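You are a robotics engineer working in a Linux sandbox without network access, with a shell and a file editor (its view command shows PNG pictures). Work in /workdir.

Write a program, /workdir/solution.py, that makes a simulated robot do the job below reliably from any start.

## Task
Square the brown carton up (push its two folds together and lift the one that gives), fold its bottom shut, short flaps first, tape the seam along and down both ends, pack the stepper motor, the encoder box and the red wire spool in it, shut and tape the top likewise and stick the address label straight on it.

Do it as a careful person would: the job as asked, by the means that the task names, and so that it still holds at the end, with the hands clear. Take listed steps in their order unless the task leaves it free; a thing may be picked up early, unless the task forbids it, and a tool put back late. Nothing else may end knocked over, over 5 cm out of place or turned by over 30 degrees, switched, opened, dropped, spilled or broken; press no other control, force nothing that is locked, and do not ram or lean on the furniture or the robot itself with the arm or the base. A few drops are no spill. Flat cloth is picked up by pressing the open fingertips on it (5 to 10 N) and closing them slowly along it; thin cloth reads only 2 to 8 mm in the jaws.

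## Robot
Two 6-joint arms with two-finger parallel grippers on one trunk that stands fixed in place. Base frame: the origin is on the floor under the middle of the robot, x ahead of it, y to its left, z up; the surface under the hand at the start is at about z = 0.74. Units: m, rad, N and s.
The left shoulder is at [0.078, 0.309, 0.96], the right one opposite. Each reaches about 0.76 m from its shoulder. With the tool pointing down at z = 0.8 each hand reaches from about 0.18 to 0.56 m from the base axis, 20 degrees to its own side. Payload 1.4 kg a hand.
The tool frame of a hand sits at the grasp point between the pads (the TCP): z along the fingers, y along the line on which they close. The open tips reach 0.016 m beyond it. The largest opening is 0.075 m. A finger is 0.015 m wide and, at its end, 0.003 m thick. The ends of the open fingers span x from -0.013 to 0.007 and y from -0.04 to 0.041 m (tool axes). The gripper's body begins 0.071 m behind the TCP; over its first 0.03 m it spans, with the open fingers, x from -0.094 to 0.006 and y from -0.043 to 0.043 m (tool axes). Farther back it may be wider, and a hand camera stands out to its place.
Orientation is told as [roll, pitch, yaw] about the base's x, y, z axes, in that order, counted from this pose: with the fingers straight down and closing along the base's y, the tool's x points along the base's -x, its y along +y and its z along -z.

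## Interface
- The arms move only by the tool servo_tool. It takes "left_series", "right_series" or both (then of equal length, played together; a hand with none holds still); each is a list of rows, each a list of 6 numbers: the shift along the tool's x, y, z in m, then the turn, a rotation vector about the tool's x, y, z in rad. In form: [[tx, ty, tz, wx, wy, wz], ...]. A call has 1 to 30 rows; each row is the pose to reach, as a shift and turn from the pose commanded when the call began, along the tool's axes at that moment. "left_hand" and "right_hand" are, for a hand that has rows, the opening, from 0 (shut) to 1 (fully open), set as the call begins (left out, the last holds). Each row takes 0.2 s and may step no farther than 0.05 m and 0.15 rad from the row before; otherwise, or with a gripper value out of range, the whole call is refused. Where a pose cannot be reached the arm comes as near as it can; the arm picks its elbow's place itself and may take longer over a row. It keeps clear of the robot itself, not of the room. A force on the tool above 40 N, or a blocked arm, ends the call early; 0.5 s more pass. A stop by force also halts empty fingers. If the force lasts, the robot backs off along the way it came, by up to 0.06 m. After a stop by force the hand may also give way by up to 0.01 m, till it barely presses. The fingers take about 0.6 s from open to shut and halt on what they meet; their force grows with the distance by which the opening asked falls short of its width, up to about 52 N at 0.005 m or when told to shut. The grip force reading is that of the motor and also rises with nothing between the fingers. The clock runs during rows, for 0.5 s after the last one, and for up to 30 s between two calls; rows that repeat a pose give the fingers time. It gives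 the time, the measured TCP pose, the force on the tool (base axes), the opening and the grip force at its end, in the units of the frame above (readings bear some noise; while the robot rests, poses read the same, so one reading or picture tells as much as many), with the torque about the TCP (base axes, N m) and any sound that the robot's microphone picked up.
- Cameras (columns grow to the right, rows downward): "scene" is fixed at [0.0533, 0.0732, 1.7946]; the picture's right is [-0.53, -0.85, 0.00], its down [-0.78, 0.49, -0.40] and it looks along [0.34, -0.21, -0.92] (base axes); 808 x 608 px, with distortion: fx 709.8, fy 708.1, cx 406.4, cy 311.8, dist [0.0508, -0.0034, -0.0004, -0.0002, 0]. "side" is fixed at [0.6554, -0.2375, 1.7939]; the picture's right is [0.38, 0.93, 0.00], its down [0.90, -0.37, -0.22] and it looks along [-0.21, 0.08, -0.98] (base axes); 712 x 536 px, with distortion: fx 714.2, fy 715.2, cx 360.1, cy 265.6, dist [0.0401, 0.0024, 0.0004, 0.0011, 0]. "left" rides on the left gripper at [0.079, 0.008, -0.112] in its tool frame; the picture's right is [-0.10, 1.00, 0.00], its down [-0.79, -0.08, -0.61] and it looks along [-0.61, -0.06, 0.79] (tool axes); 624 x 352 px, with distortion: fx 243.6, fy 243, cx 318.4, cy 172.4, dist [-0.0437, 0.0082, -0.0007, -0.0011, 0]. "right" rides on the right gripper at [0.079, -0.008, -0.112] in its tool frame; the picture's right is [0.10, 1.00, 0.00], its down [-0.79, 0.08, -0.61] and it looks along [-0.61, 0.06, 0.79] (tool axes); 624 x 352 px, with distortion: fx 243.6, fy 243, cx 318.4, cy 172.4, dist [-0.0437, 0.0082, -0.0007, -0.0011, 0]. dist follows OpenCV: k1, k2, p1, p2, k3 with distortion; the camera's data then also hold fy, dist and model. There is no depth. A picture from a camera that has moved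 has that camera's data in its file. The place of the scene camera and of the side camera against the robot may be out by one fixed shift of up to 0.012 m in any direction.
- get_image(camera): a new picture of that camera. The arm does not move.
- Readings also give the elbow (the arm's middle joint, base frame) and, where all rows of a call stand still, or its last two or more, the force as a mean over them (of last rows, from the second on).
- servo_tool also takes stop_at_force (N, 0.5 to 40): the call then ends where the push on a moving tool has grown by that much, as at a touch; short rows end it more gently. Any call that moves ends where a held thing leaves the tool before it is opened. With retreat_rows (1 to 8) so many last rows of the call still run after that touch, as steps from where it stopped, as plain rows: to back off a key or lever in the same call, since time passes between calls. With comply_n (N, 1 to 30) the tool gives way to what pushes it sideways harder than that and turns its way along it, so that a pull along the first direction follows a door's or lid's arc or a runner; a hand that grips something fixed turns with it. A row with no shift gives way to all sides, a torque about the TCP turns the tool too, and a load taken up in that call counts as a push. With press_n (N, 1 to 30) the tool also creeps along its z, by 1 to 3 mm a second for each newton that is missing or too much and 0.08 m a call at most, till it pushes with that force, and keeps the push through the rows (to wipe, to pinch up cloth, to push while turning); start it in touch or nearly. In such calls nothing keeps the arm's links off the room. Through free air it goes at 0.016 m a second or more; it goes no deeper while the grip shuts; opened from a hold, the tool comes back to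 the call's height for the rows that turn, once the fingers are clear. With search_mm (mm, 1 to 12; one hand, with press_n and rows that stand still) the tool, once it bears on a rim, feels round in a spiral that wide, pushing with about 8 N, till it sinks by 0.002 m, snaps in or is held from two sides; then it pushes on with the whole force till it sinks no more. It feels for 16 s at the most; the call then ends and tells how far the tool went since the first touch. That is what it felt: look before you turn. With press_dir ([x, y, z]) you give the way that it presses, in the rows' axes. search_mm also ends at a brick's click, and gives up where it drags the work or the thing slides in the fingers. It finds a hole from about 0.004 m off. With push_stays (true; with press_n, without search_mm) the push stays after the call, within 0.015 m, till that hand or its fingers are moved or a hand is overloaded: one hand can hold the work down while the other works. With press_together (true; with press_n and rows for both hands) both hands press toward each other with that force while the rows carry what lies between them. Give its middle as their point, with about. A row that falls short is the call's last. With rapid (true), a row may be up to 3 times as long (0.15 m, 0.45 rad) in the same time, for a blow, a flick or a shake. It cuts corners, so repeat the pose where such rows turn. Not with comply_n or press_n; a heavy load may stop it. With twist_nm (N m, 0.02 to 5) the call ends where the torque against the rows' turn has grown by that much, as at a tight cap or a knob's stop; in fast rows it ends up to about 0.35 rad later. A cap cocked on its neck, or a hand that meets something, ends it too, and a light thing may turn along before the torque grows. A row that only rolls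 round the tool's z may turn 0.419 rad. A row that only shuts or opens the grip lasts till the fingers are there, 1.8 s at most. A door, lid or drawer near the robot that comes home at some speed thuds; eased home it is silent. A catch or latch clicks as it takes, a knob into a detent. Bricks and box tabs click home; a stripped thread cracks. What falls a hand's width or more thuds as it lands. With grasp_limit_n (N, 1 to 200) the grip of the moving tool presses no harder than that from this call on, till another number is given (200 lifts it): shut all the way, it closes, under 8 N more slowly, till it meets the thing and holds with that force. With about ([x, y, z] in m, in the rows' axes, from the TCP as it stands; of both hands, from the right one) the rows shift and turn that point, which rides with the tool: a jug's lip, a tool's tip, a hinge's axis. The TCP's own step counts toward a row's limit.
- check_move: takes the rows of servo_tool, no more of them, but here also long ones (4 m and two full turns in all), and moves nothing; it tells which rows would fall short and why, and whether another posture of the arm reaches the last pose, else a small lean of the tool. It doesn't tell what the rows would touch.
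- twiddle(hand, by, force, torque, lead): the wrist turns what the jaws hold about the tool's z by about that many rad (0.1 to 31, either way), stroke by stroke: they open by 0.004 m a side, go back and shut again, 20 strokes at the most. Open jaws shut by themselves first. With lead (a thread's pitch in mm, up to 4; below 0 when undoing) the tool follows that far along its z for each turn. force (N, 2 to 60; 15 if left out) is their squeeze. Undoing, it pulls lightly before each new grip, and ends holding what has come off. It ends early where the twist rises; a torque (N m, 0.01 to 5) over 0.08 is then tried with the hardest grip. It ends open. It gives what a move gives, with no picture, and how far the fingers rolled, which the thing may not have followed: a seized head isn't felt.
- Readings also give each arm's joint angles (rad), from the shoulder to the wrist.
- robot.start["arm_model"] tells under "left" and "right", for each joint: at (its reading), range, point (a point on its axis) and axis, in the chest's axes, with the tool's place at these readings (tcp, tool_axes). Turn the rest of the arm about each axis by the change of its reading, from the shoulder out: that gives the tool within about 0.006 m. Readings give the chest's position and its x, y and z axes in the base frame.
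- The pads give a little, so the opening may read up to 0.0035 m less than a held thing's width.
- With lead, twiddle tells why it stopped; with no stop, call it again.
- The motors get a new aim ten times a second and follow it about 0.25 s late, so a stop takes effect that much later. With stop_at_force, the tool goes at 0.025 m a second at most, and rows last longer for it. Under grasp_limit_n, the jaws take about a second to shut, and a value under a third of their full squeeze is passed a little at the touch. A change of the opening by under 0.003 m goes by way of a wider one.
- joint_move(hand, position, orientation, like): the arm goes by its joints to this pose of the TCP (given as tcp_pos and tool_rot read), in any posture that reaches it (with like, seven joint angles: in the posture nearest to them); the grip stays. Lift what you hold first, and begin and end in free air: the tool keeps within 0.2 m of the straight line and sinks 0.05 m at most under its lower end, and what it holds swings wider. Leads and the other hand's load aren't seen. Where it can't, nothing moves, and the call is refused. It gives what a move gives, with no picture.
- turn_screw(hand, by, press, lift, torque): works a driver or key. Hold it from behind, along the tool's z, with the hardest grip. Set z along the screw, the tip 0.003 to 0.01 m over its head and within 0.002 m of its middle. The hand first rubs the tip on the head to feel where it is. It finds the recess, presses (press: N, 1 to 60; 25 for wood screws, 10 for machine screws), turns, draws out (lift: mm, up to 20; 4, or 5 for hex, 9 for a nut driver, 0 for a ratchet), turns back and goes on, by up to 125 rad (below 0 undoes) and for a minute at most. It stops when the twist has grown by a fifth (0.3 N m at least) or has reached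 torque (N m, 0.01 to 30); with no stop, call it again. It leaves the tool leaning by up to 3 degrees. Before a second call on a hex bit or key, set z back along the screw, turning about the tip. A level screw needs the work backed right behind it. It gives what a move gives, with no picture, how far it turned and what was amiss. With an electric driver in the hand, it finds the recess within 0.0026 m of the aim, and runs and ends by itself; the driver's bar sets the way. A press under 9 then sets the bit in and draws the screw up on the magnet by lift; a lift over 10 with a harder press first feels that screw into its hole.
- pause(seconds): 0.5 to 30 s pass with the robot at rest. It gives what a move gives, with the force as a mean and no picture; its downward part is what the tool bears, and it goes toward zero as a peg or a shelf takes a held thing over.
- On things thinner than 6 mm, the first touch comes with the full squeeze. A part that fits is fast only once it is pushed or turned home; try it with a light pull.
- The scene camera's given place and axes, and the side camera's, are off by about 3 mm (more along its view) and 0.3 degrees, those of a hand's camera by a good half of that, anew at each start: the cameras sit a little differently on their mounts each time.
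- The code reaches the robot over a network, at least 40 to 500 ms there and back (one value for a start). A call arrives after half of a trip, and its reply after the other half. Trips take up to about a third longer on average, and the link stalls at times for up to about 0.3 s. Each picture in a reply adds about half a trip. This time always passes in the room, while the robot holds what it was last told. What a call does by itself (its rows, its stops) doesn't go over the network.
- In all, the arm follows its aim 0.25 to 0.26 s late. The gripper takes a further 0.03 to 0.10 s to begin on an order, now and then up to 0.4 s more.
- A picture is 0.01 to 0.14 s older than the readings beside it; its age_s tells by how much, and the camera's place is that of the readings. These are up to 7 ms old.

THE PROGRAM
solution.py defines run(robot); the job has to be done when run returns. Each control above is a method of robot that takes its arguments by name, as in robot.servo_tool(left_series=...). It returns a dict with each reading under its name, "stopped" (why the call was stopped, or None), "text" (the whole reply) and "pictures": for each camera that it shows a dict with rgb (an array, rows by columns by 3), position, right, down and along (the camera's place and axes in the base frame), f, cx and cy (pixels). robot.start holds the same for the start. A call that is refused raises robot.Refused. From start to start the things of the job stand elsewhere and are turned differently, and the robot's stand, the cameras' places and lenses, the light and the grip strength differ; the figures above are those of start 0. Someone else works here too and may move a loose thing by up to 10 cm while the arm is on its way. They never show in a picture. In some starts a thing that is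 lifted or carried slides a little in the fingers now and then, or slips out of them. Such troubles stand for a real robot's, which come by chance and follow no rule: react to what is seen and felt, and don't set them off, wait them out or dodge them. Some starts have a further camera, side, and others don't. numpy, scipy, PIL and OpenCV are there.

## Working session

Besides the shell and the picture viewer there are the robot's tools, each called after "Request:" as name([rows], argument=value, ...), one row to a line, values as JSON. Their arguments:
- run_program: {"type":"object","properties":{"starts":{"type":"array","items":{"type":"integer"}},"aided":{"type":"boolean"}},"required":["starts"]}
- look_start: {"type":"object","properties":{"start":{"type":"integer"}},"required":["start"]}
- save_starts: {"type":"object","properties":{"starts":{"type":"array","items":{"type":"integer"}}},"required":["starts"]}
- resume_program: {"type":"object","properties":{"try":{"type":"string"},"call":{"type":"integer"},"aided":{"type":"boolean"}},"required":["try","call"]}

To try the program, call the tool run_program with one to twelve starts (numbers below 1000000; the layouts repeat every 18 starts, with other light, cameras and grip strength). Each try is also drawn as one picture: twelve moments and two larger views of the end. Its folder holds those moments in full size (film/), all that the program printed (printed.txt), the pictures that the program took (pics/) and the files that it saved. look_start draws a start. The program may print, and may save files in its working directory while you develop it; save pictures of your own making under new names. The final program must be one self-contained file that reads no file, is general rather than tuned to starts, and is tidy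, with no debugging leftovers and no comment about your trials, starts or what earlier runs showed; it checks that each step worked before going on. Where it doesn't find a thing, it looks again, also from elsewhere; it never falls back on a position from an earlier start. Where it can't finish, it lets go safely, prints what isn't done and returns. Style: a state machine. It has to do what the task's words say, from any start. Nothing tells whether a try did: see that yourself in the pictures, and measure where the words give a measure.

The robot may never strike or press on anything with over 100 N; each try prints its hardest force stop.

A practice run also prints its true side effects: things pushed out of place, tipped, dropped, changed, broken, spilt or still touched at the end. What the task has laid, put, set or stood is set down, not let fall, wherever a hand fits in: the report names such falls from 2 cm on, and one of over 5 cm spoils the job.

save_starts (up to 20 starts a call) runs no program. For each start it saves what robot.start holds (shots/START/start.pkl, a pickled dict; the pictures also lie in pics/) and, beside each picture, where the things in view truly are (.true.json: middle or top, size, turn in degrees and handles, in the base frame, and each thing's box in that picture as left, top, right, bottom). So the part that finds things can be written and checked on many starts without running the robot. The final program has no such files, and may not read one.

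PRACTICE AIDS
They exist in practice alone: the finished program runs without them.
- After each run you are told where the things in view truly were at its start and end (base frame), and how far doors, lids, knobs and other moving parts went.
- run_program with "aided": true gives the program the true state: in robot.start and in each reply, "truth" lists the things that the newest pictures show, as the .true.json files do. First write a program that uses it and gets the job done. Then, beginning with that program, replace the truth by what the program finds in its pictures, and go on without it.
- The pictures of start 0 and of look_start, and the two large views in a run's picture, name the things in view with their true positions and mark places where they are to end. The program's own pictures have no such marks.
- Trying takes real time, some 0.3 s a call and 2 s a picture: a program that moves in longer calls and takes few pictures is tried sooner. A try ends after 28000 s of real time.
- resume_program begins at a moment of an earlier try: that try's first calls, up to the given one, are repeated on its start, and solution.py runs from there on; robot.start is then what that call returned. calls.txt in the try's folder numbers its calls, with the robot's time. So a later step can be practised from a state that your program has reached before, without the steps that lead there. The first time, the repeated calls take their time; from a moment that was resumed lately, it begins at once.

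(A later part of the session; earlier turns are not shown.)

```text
truly, at the start (base frame, m): brown carton middle [0.402, -0.271, 0.742], turned -92.0 degrees; stepper motor middle [0.625, -0.117, 0.77], turned -54.0 degrees; brown carton inside top [0.363, -0.27, 0.823], turned -92.0 degrees; encoder box middle [0.34, 0.026, 0.762], turned -14.0 degrees; red wire spool middle [0.429, -0.054, 0.759], turned 79.0 degrees; address label middle [0.569, 0.0, 0.815], turned -69.0 degrees; brown carton front bottom flap middle [0.316, -0.268, 0.742], turned to 0.0 degrees (shut 90.0, open 0.0); brown carton left bottom flap middle [0.321, -0.238, 0.748], turned to 0.0 degrees (shut 90.0, open 0.0); brown carton back bottom flap middle [0.311, -0.428, 0.751], turned to 0.0 degrees (shut 90.0, open 0.0); brown carton left wall middle [0.403, -0.241, 0.748], turned to 2.0 degrees (shut 90.0, open 0.0); brown carton back wall middle [0.397, -0.431, 0.751], turned to 178.0 degrees (shut 90.0, open 0.0); brown carton left top flap middle [0.486, -0.243, 0.748], turned to 0.0 degrees (shut 90.0, open 0.0); brown carton front top flap middle [0.489, -0.274, 0.742], turned to 0.0 degrees (shut 90.0, open 0.0); brown carton back top flap middle [0.483, -0.433, 0.751], turned to 0.0 degrees (shut 90.0, open 0.0); label feeder middle [0.602, 0.012, 0.777], turned -69.0 degrees; red tape gun middle [0.494, -0.661, 0.769], turned 10.0 degrees
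truly, at the end (base frame, m): brown carton middle [0.503, -0.189, 0.787], turned -56.0 degrees; stepper motor middle [0.392, -0.169, 0.777], turned 24.0 degrees; brown carton inside top [0.435, -0.234, 0.748], turned -56.0 degrees; encoder box middle [0.465, -0.289, 0.77], turned -46.0 degrees; red wire spool middle [0.43, -0.225, 0.764], turned -58.0 degrees; address label middle [0.454, -0.194, 0.835], turned -149.0 degrees; brown carton back wall middle [0.368, -0.281, 0.787], turned to 90.9 degrees (shut 90.0, open 0.0); brown carton back top flap middle [0.402, -0.258, 0.833], turned to 89.9 degrees (shut 90.0, open 0.0); brown carton right top flap middle [0.475, -0.294, 0.829], turned to 89.9 degrees (shut 90.0, open 0.0); brown carton right wall middle [0.497, -0.328, 0.787], turned to 89.1 degrees (shut 90.0, open 0.0); brown carton back bottom flap middle [0.402, -0.258, 0.742], turned to 90.0 degrees (shut 90.0, open 0.0); red tape gun middle [0.504, -0.668, 0.769], turned 13.0 degrees; brown carton left top flap middle [0.397, -0.175, 0.829], turned to 89.9 degrees (shut 90.0, open 0.0); brown carton front top flap middle [0.469, -0.211, 0.833], turned to 90.2 degrees (shut 90.0, open 0.0); brown carton left wall middle [0.374, -0.142, 0.787], turned to 89.1 degrees (shut 90.0, open 0.0); brown carton left bottom flap middle [0.397, -0.175, 0.745], turned to 89.7 degrees (shut 90.0, open 0.0)
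truly, parts that move: brown carton front bottom flap turns from 90 (shut) to 0 (open) degrees: 0 at the start, -1.5 to 90.3 on the way, 90 at the end; brown carton left bottom flap turns from 90 (shut) to 0 (open) degrees: 0 at the start, 0 to 134.2 on the way, 89.7 at the end; brown carton back bottom flap turns from 90 (shut) to 0 (open) degrees: 0 at the start, -1.5 to 90.3 on the way, 90 at the end; brown carton left wall turns from 90 (shut) to 0 (open) degrees: 2 at the start, 2 to 135 on the way, 89.1 at the end; brown carton back wall turns from 90 (shut) to 0 (open) degrees: 178 at the start, 45 to 178 on the way, 90.9 at the end; brown carton left top flap turns from 90 (shut) to 0 (open) degrees: 0 at the start, -79.9 to 118 on the way, 89.9 at the end; brown carton front top flap turns from 90 (shut) to 0 (open) degrees: 0 at the start, -2.4 to 90.3 on the way, 90.2 at the end; brown carton back top flap turns from 90 (shut) to 0 (open) degrees: 0 at the start, 0 to 90.3 on the way, 89.9 at the end

start 139: the program ran to its end; ended at 977 s after 477 calls; force stops 0; side effects: none; picture: runs/052_start139/film.png
truly, at the start (base frame, m): brown carton middle [0.411, -0.183, 0.742], turned -87.0 degrees; stepper motor middle [0.516, 0.013, 0.77], turned -65.0 degrees; brown carton inside top [0.371, -0.185, 0.823], turned -87.0 degrees; encoder box middle [0.559, 0.105, 0.762], turned 74.0 degrees; red wire spool middle [0.399, 0.015, 0.759], turned -20.0 degrees; address label middle [0.663, -0.031, 0.815], turned -88.0 degrees; brown carton left bottom flap middle [0.327, -0.158, 0.748], turned to 0.0 degrees (shut 90.0, open 0.0); brown carton front bottom flap middle [0.325, -0.188, 0.742], turned to 0.0 degrees (shut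 90.0, open 0.0); brown carton left wall middle [0.409, -0.153, 0.748], turned to 2.0 degrees (shut 90.0, open 0.0); brown carton back bottom flap middle [0.334, -0.348, 0.751], turned to 0.0 degrees (shut 90.0, open 0.0); brown carton left top flap middle [0.491, -0.148, 0.748], turned to 0.0 degrees (shut 90.0, open 0.0); brown carton back wall middle [0.421, -0.342, 0.751], turned to 178.0 degrees (shut 90.0, open 0.0); brown carton right bottom flap middle [0.34, -0.377, 0.745], turned to -0.0 degrees (shut 90.0, open 0.0); brown carton front top flap middle [0.497, -0.178, 0.742], turned to 0.0 degrees (shut 90.0, open 0.0); brown carton right wall middle [0.422, -0.373, 0.745], turned to 2.0 degrees (shut 90.0, open 0.0); brown carton back top flap middle [0.507, -0.337, 0.751], turned to 0.0 degrees (shut 90.0, open 0.0)
truly, at the end (base frame, m): brown carton middle [0.497, -0.101, 0.787], turned -53.0 degrees; stepper motor middle [0.388, -0.097, 0.777], turned 28.0 degrees; brown carton inside top [0.432, -0.15, 0.748], turned -53.0 degrees; encoder box middle [0.47, -0.207, 0.77], turned 127.0 degrees; red wire spool middle [0.431, -0.147, 0.764], turned 123.0 degrees; address label middle [0.663, -0.031, 0.815], turned -88.0 degrees; brown carton back top flap middle [0.394, -0.182, 0.858], turned to 52.4 degrees (shut 90.0, open 0.0); red tape gun middle [0.581, -0.526, 0.789], turned 111.0 degrees; brown carton back wall middle [0.368, -0.201, 0.787], turned to 91.1 degrees (shut 90.0, open 0.0); brown carton right top flap middle [0.475, -0.208, 0.831], turned to 88.1 degrees (shut 90.0, open 0.0); brown carton right wall middle [0.499, -0.24, 0.787], turned to 88.9 degrees (shut 90.0, open 0.0); brown carton back bottom flap middle [0.4, -0.177, 0.742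], turned to 90.0 degrees (shut 90.0, open 0.0); brown carton right bottom flap middle [0.475, -0.208, 0.745], turned to 89.7 degrees (shut 90.0, open 0.0); brown carton front top flap middle [0.472, -0.119, 0.859], turned to 49.6 degrees (shut 90.0, open 0.0)
truly, parts that move: brown carton left bottom flap turns from 90 (shut) to 0 (open) degrees: 0 at the start, 0 to 130.2 on the way, 89.7 at the end; brown carton front bottom flap turns from 90 (shut) to 0 (open) degrees: 0 at the start, 0 to 90.3 on the way, 90 at the end; brown carton left wall turns from 90 (shut) to 0 (open) degrees: 2 at the start, 2 to 135 on the way, 88.9 at the end; brown carton back bottom flap turns from 90 (shut) to 0 (open) degrees: 0 at the start, 0 to 90.3 on the way, 90 at the end; brown carton left top flap turns from 90 (shut) to 0 (open) degrees: 0 at the start, -76.3 to 118.2 on the way, 87.9 at the end; brown carton back wall turns from 90 (shut) to 0 (open) degrees: 178 at the start, 45 to 178 on the way, 91.1 at the end; brown carton right bottom flap turns from 90 (shut) to 0 (open) degrees: -0 at the start, -0 to 137.3 on the way, 89.7 at the end; brown carton front top flap turns from 90 (shut) to 0 (open) degrees: 0 at the start, -2.4 to 90.3 on the way, 49.6 at the end

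start 142: the program ran to its end; ended at 1182 s after 550 calls; force stops 0; side effects: none; picture: runs/052_start142/film.png
truly, at the start (base frame, m): brown carton middle [0.563, -0.174, 0.742], turned -110.0 degrees; stepper motor middle [0.453, 0.028, 0.77], turned 120.0 degrees; brown carton inside top [0.526, -0.16, 0.823], turned -110.0 degrees; encoder box middle [0.33, -0.117, 0.762], turned -124.0 degrees; red wire spool middle [0.346, 0.133, 0.759], turned 94.0 degrees; address label middle [0.58, 0.056, 0.815], turned -61.0 degrees; brown carton back bottom flap middle [0.428, -0.295, 0.751], turned to 0.0 degrees (shut 90.0, open 0.0); brown carton front bottom flap middle [0.482, -0.145, 0.742], turned to 0.0 degrees (shut 90.0, open 0.0); brown carton left bottom flap middle [0.496, -0.118, 0.748], turned to 0.0 degrees (shut 90.0, open 0.0); brown carton right bottom flap middle [0.422, -0.325, 0.745], turned to -0.0 degrees (shut 90.0, open 0.0); brown carton back wall middle [0.509, -0.324, 0.751], turned to 178.0 degrees (shut 90.0, open 0.0); brown carton left wall middle [0.574, -0.145, 0.748], turned to 2.0 degrees (shut 90.0, open 0.0); brown carton back top flap middle [0.591, -0.353, 0.751], turned to 0.0 degrees (shut 90.0, open 0.0); brown carton left top flap middle [0.651, -0.173, 0.748], turned to 0.0 degrees (shut 90.0, open 0.0); brown carton front top flap middle [0.645, -0.203, 0.742], turned to 0.0 degrees (shut 90.0, open 0.0); label feeder middle [0.611, 0.073, 0.777], turned -61.0 degrees
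truly, at the end (base frame, m): brown carton middle [0.485, -0.211, 0.787], turned -71.0 degrees; stepper motor middle [0.389, -0.166, 0.777], turned -78.0 degrees; brown carton inside top [0.408, -0.237, 0.748], turned -71.0 degrees; encoder box middle [0.42, -0.301, 0.77], turned 119.0 degrees; red wire spool middle [0.406, -0.228, 0.764], turned 108.0 degrees; address label middle [0.363, -0.224, 0.835], turned -160.0 degrees; brown carton right top flap middle [0.43, -0.304, 0.829], turned to 89.9 degrees (shut 90.0, open 0.0); brown carton back top flap middle [0.369, -0.25, 0.833], turned to 90.0 degrees (shut 90.0, open 0.0); brown carton right wall middle [0.443, -0.343, 0.787], turned to 89.8 degrees (shut 90.0, open 0.0); brown carton back wall middle [0.33, -0.263, 0.787], turned to 90.2 degrees (shut 90.0, open 0.0); red tape gun middle [0.509, -0.565, 0.769], turned 20.0 degrees; brown carton front top flap middle [0.447, -0.224, 0.833], turned to 90.2 degrees (shut 90.0, open 0.0); brown carton back bottom flap middle [0.369, -0.25, 0.742], turned to 90.0 degrees (shut 90.0, open 0.0); brown carton left top flap middle [0.385, -0.169, 0.829], turned to 89.9 degrees (shut 90.0, open 0.0); brown carton front bottom flap middle [0.447, -0.224, 0.742], turned to 90.0 degrees (shut 90.0, open 0.0); brown carton left bottom flap middle [0.385, -0.169, 0.745], turned to 89.7 degrees (shut 90.0, open 0.0)
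truly, parts that move: brown carton back bottom flap turns from 90 (shut) to 0 (open) degrees: 0 at the start, 0 to 90.3 on the way, 90 at the end; brown carton front bottom flap turns from 90 (shut) to 0 (open) degrees: 0 at the start, -0.1 to 90.3 on the way, 90 at the end; brown carton left bottom flap turns from 90 (shut) to 0 (open) degrees: 0 at the start, 0 to 130.3 on the way, 89.7 at the end; brown carton right bottom flap turns from 90 (shut) to 0 (open) degrees: -0 at the start, -0 to 137.2 on the way, 89.7 at the end; brown carton back wall turns from 90 (shut) to 0 (open) degrees: 178 at the start, 45 to 178 on the way, 90.2 at the end; brown carton left wall turns from 90 (shut) to 0 (open) degrees: 2 at the start, 2 to 135 on the way, 89.8 at the end; brown carton back top flap turns from 90 (shut) to 0 (open) degrees: 0 at the start, -0.3 to 90.3 on the way, 90 at the end; brown carton left top flap turns from 90 (shut) to 0 (open) degrees: 0 at the start, -69.9 to 116.3 on the way, 89.9 at the end
```

```bash
cd /workdir; ls runs | tail -15; grep "RECOVER\|STOPPED\|NOTE\|FAULT\|: the\|: a \|: no \|askew\|felt\|pinched\|room\|Not done\|Error\|TROUBLE\|drawing" runs/052_start126/log.txt | cut -c1-220
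```

```text
051_start120
051_start123
051_start125
052_start126
052_start127
052_start128
052_start129
052_start130
052_start132
052_start134
052_start135
052_start137
052_start138
052_start139
052_start142
== #20 t=40 make_room
== #39 t=87 make_room
make_room: the encoder box was not gripped
#53 RECOVER |l 313,42,815 lag -2,-1,3 F 5,-5,-1 |=
== #56 t=118 make_room
== #75 t=151 make_room
fold_far: the near flap is not held flat
#171 RECOVER |l 397,-132,912 lag -22,36,-64 F 1,0,11 |r 236,-207,1022 lag 0,-1,-2 F 1,-1,2 |=
#260 NOTE heard: snap
#350 NOTE left hand out of reach, approached as far as the arm can: row 1 (row 1: the arm would meet the other arm; short by 0.044 m and 0.122 rad)
pack: a move ended early: out of reach
#350 RECOVER |l 287,102,868 lag 23,31,10 F -2,2,0 |r 438,-213,966 lag -2,4,3 F 0,0,0 |=
#449 STOPPED in row 1 (right hand): the held thing left the tool; t
tape: a move ended early: stopped in row 1 (right hand): the held thing left the tool; the commanded pose is now the measured one
#449 RECOVER |l 275,-51,957 lag 0,0,0 F 1,-1,0 |r 398,-602,814 lag 0,-1,1 F 1,0,0 |=
tape: the flaps do not lie flat
#505 RECOVER |l 405,-119,789 lag -15,19,-21 F 2,-2,3 |r 564,-278,982 lag 12,0,35 F 2,0,-4 |=
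tape: the flaps do not lie flat
#565 RECOVER |l 407,-121,787 lag -15,20,-20 F 0,-1,2 |r 561,-284,980 lag 12,0,37 F 3,-1,-5 |=
tape: the flaps do not lie flat
#625 RECOVER |l 406,-120,789 lag -16,18,-22 F -1,-1,2 |r 562,-283,981 lag 10,-2,36 F 2,-1,-3 |=
tape: the flaps do not lie flat
#685 RECOVER |l 405,-120,788 lag -13,20,-21 F 1,-2,2 |r 563,-280,980 lag 12,-1,37 F 3,0,-5 |=
tape: the flaps do not lie flat
#746 RECOVER |l 403,-119,789 lag -14,17,-22 F 2,-2,3 |r 561,-278,980 lag 14,-2,37 F 2,-2,-4 |=
TOO MUCH TROUBLE
```

```bash
cd /workdir; grep "^== " runs/052_start126/log.txt | cut -c1-100 | paste - - | column -t | cut -c1-160
```

```text
bash: column: command not found
```

```bash
cd /workdir; grep "^== " runs/052_start126/log.txt | cut -c1-40 | paste - - - | cut -c1-160; sed -n '/^== #3[0-9][0-9] .* pack/,/^== #4[5-9][0-9]/p' runs/052_start126/log.txt | cut -c1-170 | tail -150
```

```text
== #0 t=0 survey	== #20 t=40 make_room	== #39 t=87 make_room
== #56 t=118 make_room	== #75 t=151 make_room	== #75 t=151 align
== #85 t=170 align	== #89 t=175 raise_fold	== #104 t=206 square_up
== #120 t=237 square_up	== #124 t=242 stand_up	== #130 t=263 stand_up
== #134 t=270 fold_short	== #143 t=294 fold_long	== #149 t=313 fold_long
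== #165 t=351 fold_far	== #174 t=373 fold_long	== #184 t=400 fold_long
== #200 t=437 fold_far	== #206 t=456 turn	== #216 t=485 turn
== #220 t=491 take_gun	== #229 t=505 tape	== #262 t=579 return_gun
== #269 t=596 check_seam	== #273 t=602 stand_up	== #279 t=625 stand_up
== #289 t=653 stand_up	== #293 t=659 flare	== #305 t=686 pack
== #325 t=728 pack	== #345 t=772 pack	== #354 t=794 pack
== #378 t=840 pack	== #382 t=847 fold_short	== #391 t=871 fold_long
== #403 t=899 fold_far	== #409 t=918 turn	== #427 t=975 turn
== #439 t=1016 take_gun	== #448 t=1037 tape	== #454 t=1050 turn
== #472 t=1103 turn	== #484 t=1133 take_gun	== #493 t=1153 tape
== #514 t=1210 turn	== #532 t=1275 turn	== #544 t=1306 take_gun
== #553 t=1326 tape	== #574 t=1385 turn	== #592 t=1443 turn
== #604 t=1478 take_gun	== #613 t=1497 tape	== #634 t=1557 turn
== #652 t=1625 turn	== #664 t=1662 take_gun	== #673 t=1682 tape
== #695 t=1738 turn	== #713 t=1809 turn	== #725 t=1844 take_gun
== #734 t=1864 tape	== #756 t=1922 end	
== #305 t=686 pack
#309 items {'enc': np.float64(1.0), 'ste': np.float64(0.55)} |l 220,163,875 lag -1,0,2 F 2,-2,0 |r 354,-315,971 lag 0,0,-1 F 2,0,1 |C523,-161,787 y-89 t90 bb:90 fb:90 lt:
#309 fit stepper motor share 0.55 err -14,4,-1 
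#312 fit stepper motor share 0.44 err -9,6,-1 
#312 take right stepper motor (72 48 0) (81 48 0) 0.781 |r 237,171,836 lag 0,-2,-7 F 0,-1,1 |C523,-161,787 y-89 t90 bb:90 fb:90 lb:89 lt:-34 
#318 gripped 0.042 -1,0,0 |r 255,205,759 lag 2,0,-5 F -1,-2,0 |=
#323 put 0.042 5,2,5 |r 438,-70,771 lag 2,2,0 F 2,0,1 |C523,-161,787 y-89 t90 bb:90 fb:90 lb:89 lt:-34 rb:89 
== #325 t=728 pack
#329 items {'enc': np.float64(0.99), 'red': np.float64(0.86)} |l 359,120,857 lag -1,-3,1 F -1,3,1 |r 440,-99,971 lag 1,0,1 F 2,0,1 |=
#329 fit encoder box share 0.99 err -13,6,0 
#332 fit encoder box share 0.87 err -12,2,0 
#332 take right encoder box (44 32 0) (-78 32 0) 0.551 |r 410,160,843 lag 0,0,-4 F -8,-11,-1 |=
#338 gripped 0.048 2,1,2 |r 429,167,764 lag -1,-3,-6 F 1,2,1 |=
#343 put 0.048 2,2,0 |r 426,-234,771 lag 0,-2,-4 F -1,0,3 |=
== #345 t=772 pack
#349 items {'red': np.float64(0.62)} |l 287,103,869 lag 0,-1,0 F -2,5,-1 |r 438,-213,966 lag -2,4,3 F 0,0,0 |C523,-161,787 y-89 t90 bb:90 fb:90 lb:89 lt:-34 
#349 fit red wire spool share 0.62 err -12,4,0 
#350 NOTE left hand out of reach, approached as far as the arm can: row 1 (row 1: the arm would meet the other arm; short by 0.044 m and 0.122 rad)
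pack: a move ended early: out of reach
#350 RECOVER |l 287,102,868 lag 23,31,10 F -2,2,0 |r 438,-213,966 lag -2,4,3 F 0,0,0 |=
== #354 t=794 pack
#358 fit carton share 0.82 err -10,0,0 [  0 -38   3 -40   1]C523,-161,787 y-89 t90 bb:90 lb:89 lt:-34 rb:89 rt:-38 rw:89 
#362 items {'red': np.float64(0.72)} |l 302,107,876 lag -1,1,0 F 4,-4,0 |r 359,-280,948 lag -4,2,0 F -1,0,0 |=
#362 fit red wire spool share 0.72 err -12,5,0 
#365 fit red wire spool share 0.58 err -12,6,0 
#365 take right red wire spool (81 15 0) (81 15 0) 0.584 |r 335,140,840 lag -1,1,-6 F 2,5,1 |C523,-161,787 y-89 t90 bb:90 fb:90 lb:89 lt:-34 rb:89 
#371 gripped 0.051 0,1,-1 |r 336,140,752 lag 0,-1,-3 F -2,-4,0 |=
#376 put 0.051 0,-1,1 |r 419,-136,759 lag 0,-1,-6 F 1,0,3 |=
== #378 t=840 pack
#382 inside 0.000 92,-56,-7 |l 314,-103,981 lag -2,-3,2 F 7,-7,2 |r 428,-143,954 lag 1,1,2 F -1,1,-1 |C523,-161,787 y-89 t90 bb:90 fb:90 lb:89 lt:-34 rt:-38 rw:89 
== #382 t=847 fold_short
#382 left (-73 59 0) 0.700 |l 314,-103,981 lag -2,-3,2 F 7,-7,2 |r 428,-143,954 lag 1,1,2 F -1,1,-1 |=
#382 right (66 59 0) 0.700 |l 314,-103,981 lag -2,-3,2 F 7,-7,2 |r 428,-143,954 lag 1,1,2 F -1,1,-1 |=
#386 short |l 439,-108,819 lag -9,15,-23 F 0,0,4 |r 445,-223,809 lag -12,-10,-13 F -3,0,4 |C523,-161,787 y-89 t90 fb:90 lb:89 lt:104 rb:89 rt:116 rw:89 
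#391 fit carton share 0.87 err -10,1,0 [ 0 70  3 70 -1]C523,-161,787 y-89 t90 bb:90 lb:89 lt:54 rb:89 rt:60 rw:89 
== #391 t=871 fold_long
#391 pins (-80 61 0)0.81 (83 62 14)0.44 (83 61 89)0.61 1.165 |l 361,-33,942 lag -1,-2,-1 F -1,1,0 |r 369,-289,941 lag -2,-1,2 F 1,-1,0 |=
#394 pinned |l 456,-69,818 lag -36,33,-64 F 0,0,11 |r 374,-243,841 lag -28,-9,-33 F 1,0,13 |C515,-159,787 y-95 t90 fb:90 lb:89 lt:116 rb:89 rt:82 rw:89 
#398 claw |l 456,-69,818 lag -36,33,-64 F 1,0,9 |r 417,-243,844 lag 5,-15,-45 F -6,2,13 |C515,-159,787 y-95 t90 bb:90 fb:90 lb:89 lt:116 rb:89 rt:93 rw:89 
#400 left on |l 397,-132,842 lag -9,14,-21 F -1,1,2 |r 417,-243,844 lag 5,-14,-45 F -4,0,12 |C515,-159,787 y-95 t90 bb:90 lb:89 lt:71 rb:89 rt:93 rw:89 
#402 out |l 397,-131,842 lag -8,13,-20 F 0,2,2 |r 441,-323,899 lag 1,-1,1 F 2,-2,-1 |C515,-158,787 y-95 t90 bb:90 fb:90 lb:89 lt:71 rt:60 rw:89 
#403 flat |l 383,-112,789 lag -13,18,-19 F 2,-2,2 |r 441,-323,899 lag 1,-1,1 F 1,-2,-1 |C498,-149,787 y-100 t90 bb:90 fb:90 lb:89 lt:108 rb:89 rt:60 
== #403 t=899 fold_far
#405 fit carton share 0.90 err -12,1,0 [ 0 90  1 90 90]=
#405 far (10 54 0) (30 50 20) |l 383,-112,789 lag -13,18,-19 F 0,-1,2 |r 341,-281,934 lag -1,0,1 F -3,5,-1 |=
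#407 far flat |l 374,-110,788 lag -5,17,-18 F 0,0,4 |r 471,-199,899 lag -96,1,-98 F -3,-6,19 |C482,-158,787 y-106 t90 bb:90 fb:90 lb:89 lt:108 rb:89 rt:60 
#409 free |l 371,-87,910 lag 1,0,4 F 0,-1,-1 |r 438,-194,911 lag -8,10,-1 F 2,0,-6 |C457,-158,787 y-115 t90 bb:90 fb:90 ft:3 lb:89 lt:67 rt:60 rw:89 
== #409 t=918 turn
#413 fit carton share 0.49 err -8,-1,0 [ 3 90 90 90 90]C457,-158,787 y-115 t90 bb:90 lb:89 lt:67 rb:89 rt:60 rw:89 
#413 fit carton share 0.48 err -8,-1,0 [ 3 90 89 90 94]=
#417 fit carton share 0.58 err -8,-1,0 [ 0 90 93 90 93]=
#417 fit carton share 0.58 err -8,-1,0 [ 0 90 93 90 93]=
#421 fit carton share 0.80 err -10,0,1 [-1 87  6 87 52]C457,-158,787 y-115 t90 bb:90 fb:90 lb:89 lt:67 rt:60 rw:89 
#421 carry (-82 54 -39) 0.82 (78 72 52) 0.81 |l 254,-33,960 lag -1,-1,2 F 0,-1,1 |r 238,-288,966 lag -2,-3,-1 F 1,-1,0 |=
#425 squeezed |l 420,-17,788 lag -15,-17,8 F 4,6,-2 |r 326,-227,790 lag 6,7,6 F -3,-8,-1 |=
#426 carried -7,-1,0 |l 370,-57,789 lag 10,-22,21 F -4,7,0 |r 500,-250,788 lag -15,20,1 F -3,0,2 |C509,-118,787 y-58 t90 bb:90 fb:90 lb:89 lt:67 rt:60 rw:89 
#427 released |l 329,-43,784 lag 0,2,4 F 3,-3,-2 |r 516,-270,792 lag -2,-1,-3 F -6,5,1 |C506,-118,787 y-56 t90 bb:90 fb:90 lb:89 lt:67 rt:60 rw:89 
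== #427 t=975 turn
#431 fit carton share 0.59 err -9,1,0 [ 0 87 52 87 52]C506,-118,787 y-56 t90 bb:90 lb:89 lt:67 rb:89 rt:60 rw:89 
#431 fit carton share 0.60 err -9,1,0 [ 0 87 52 87 52]=
#435 fit carton share 0.56 err -8,0,0 [ 1 90 88 91 89]=
#435 fit carton share 0.55 err -8,0,0 [ 1 90 87 91 89]=
#439 fit carton share 0.72 err -9,-3,0 [ 0 87 55 87 52]C506,-118,787 y-56 t90 bb:90 fb:90 lb:89 lt:67 rt:60 rw:89 
== #439 t=1016 take_gun
#441 fit tape gun share 0.64 err -12,-1,0 
#441 gun () 1.000 0 |l 274,-51,957 lag 0,0,1 F 1,-1,-1 |r 386,-547,873 lag 0,-2,-2 F -6,3,0 |C506,-118,787 y-56 t90 bb:90 fb:90 lb:89 lt:67 rt:60 
#447 gripped 0.022 -1,-1,-1 |l 274,-51,957 lag 0,0,1 F 2,0,0 |r 400,-602,747 lag -2,-1,-1 F 0,1,0 |=
== #448 t=1037 tape
#449 STOPPED in row 1 (right hand): the held thing left the tool; t
tape: a move ended early: stopped in row 1 (right hand): the held thing left the tool; the commanded pose is now the measured one
#449 RECOVER |l 275,-51,957 lag 0,0,0 F 1,-1,0 |r 398,-602,814 lag 0,-1,1 F 1,0,0 |=
== #454 t=1050 turn
```

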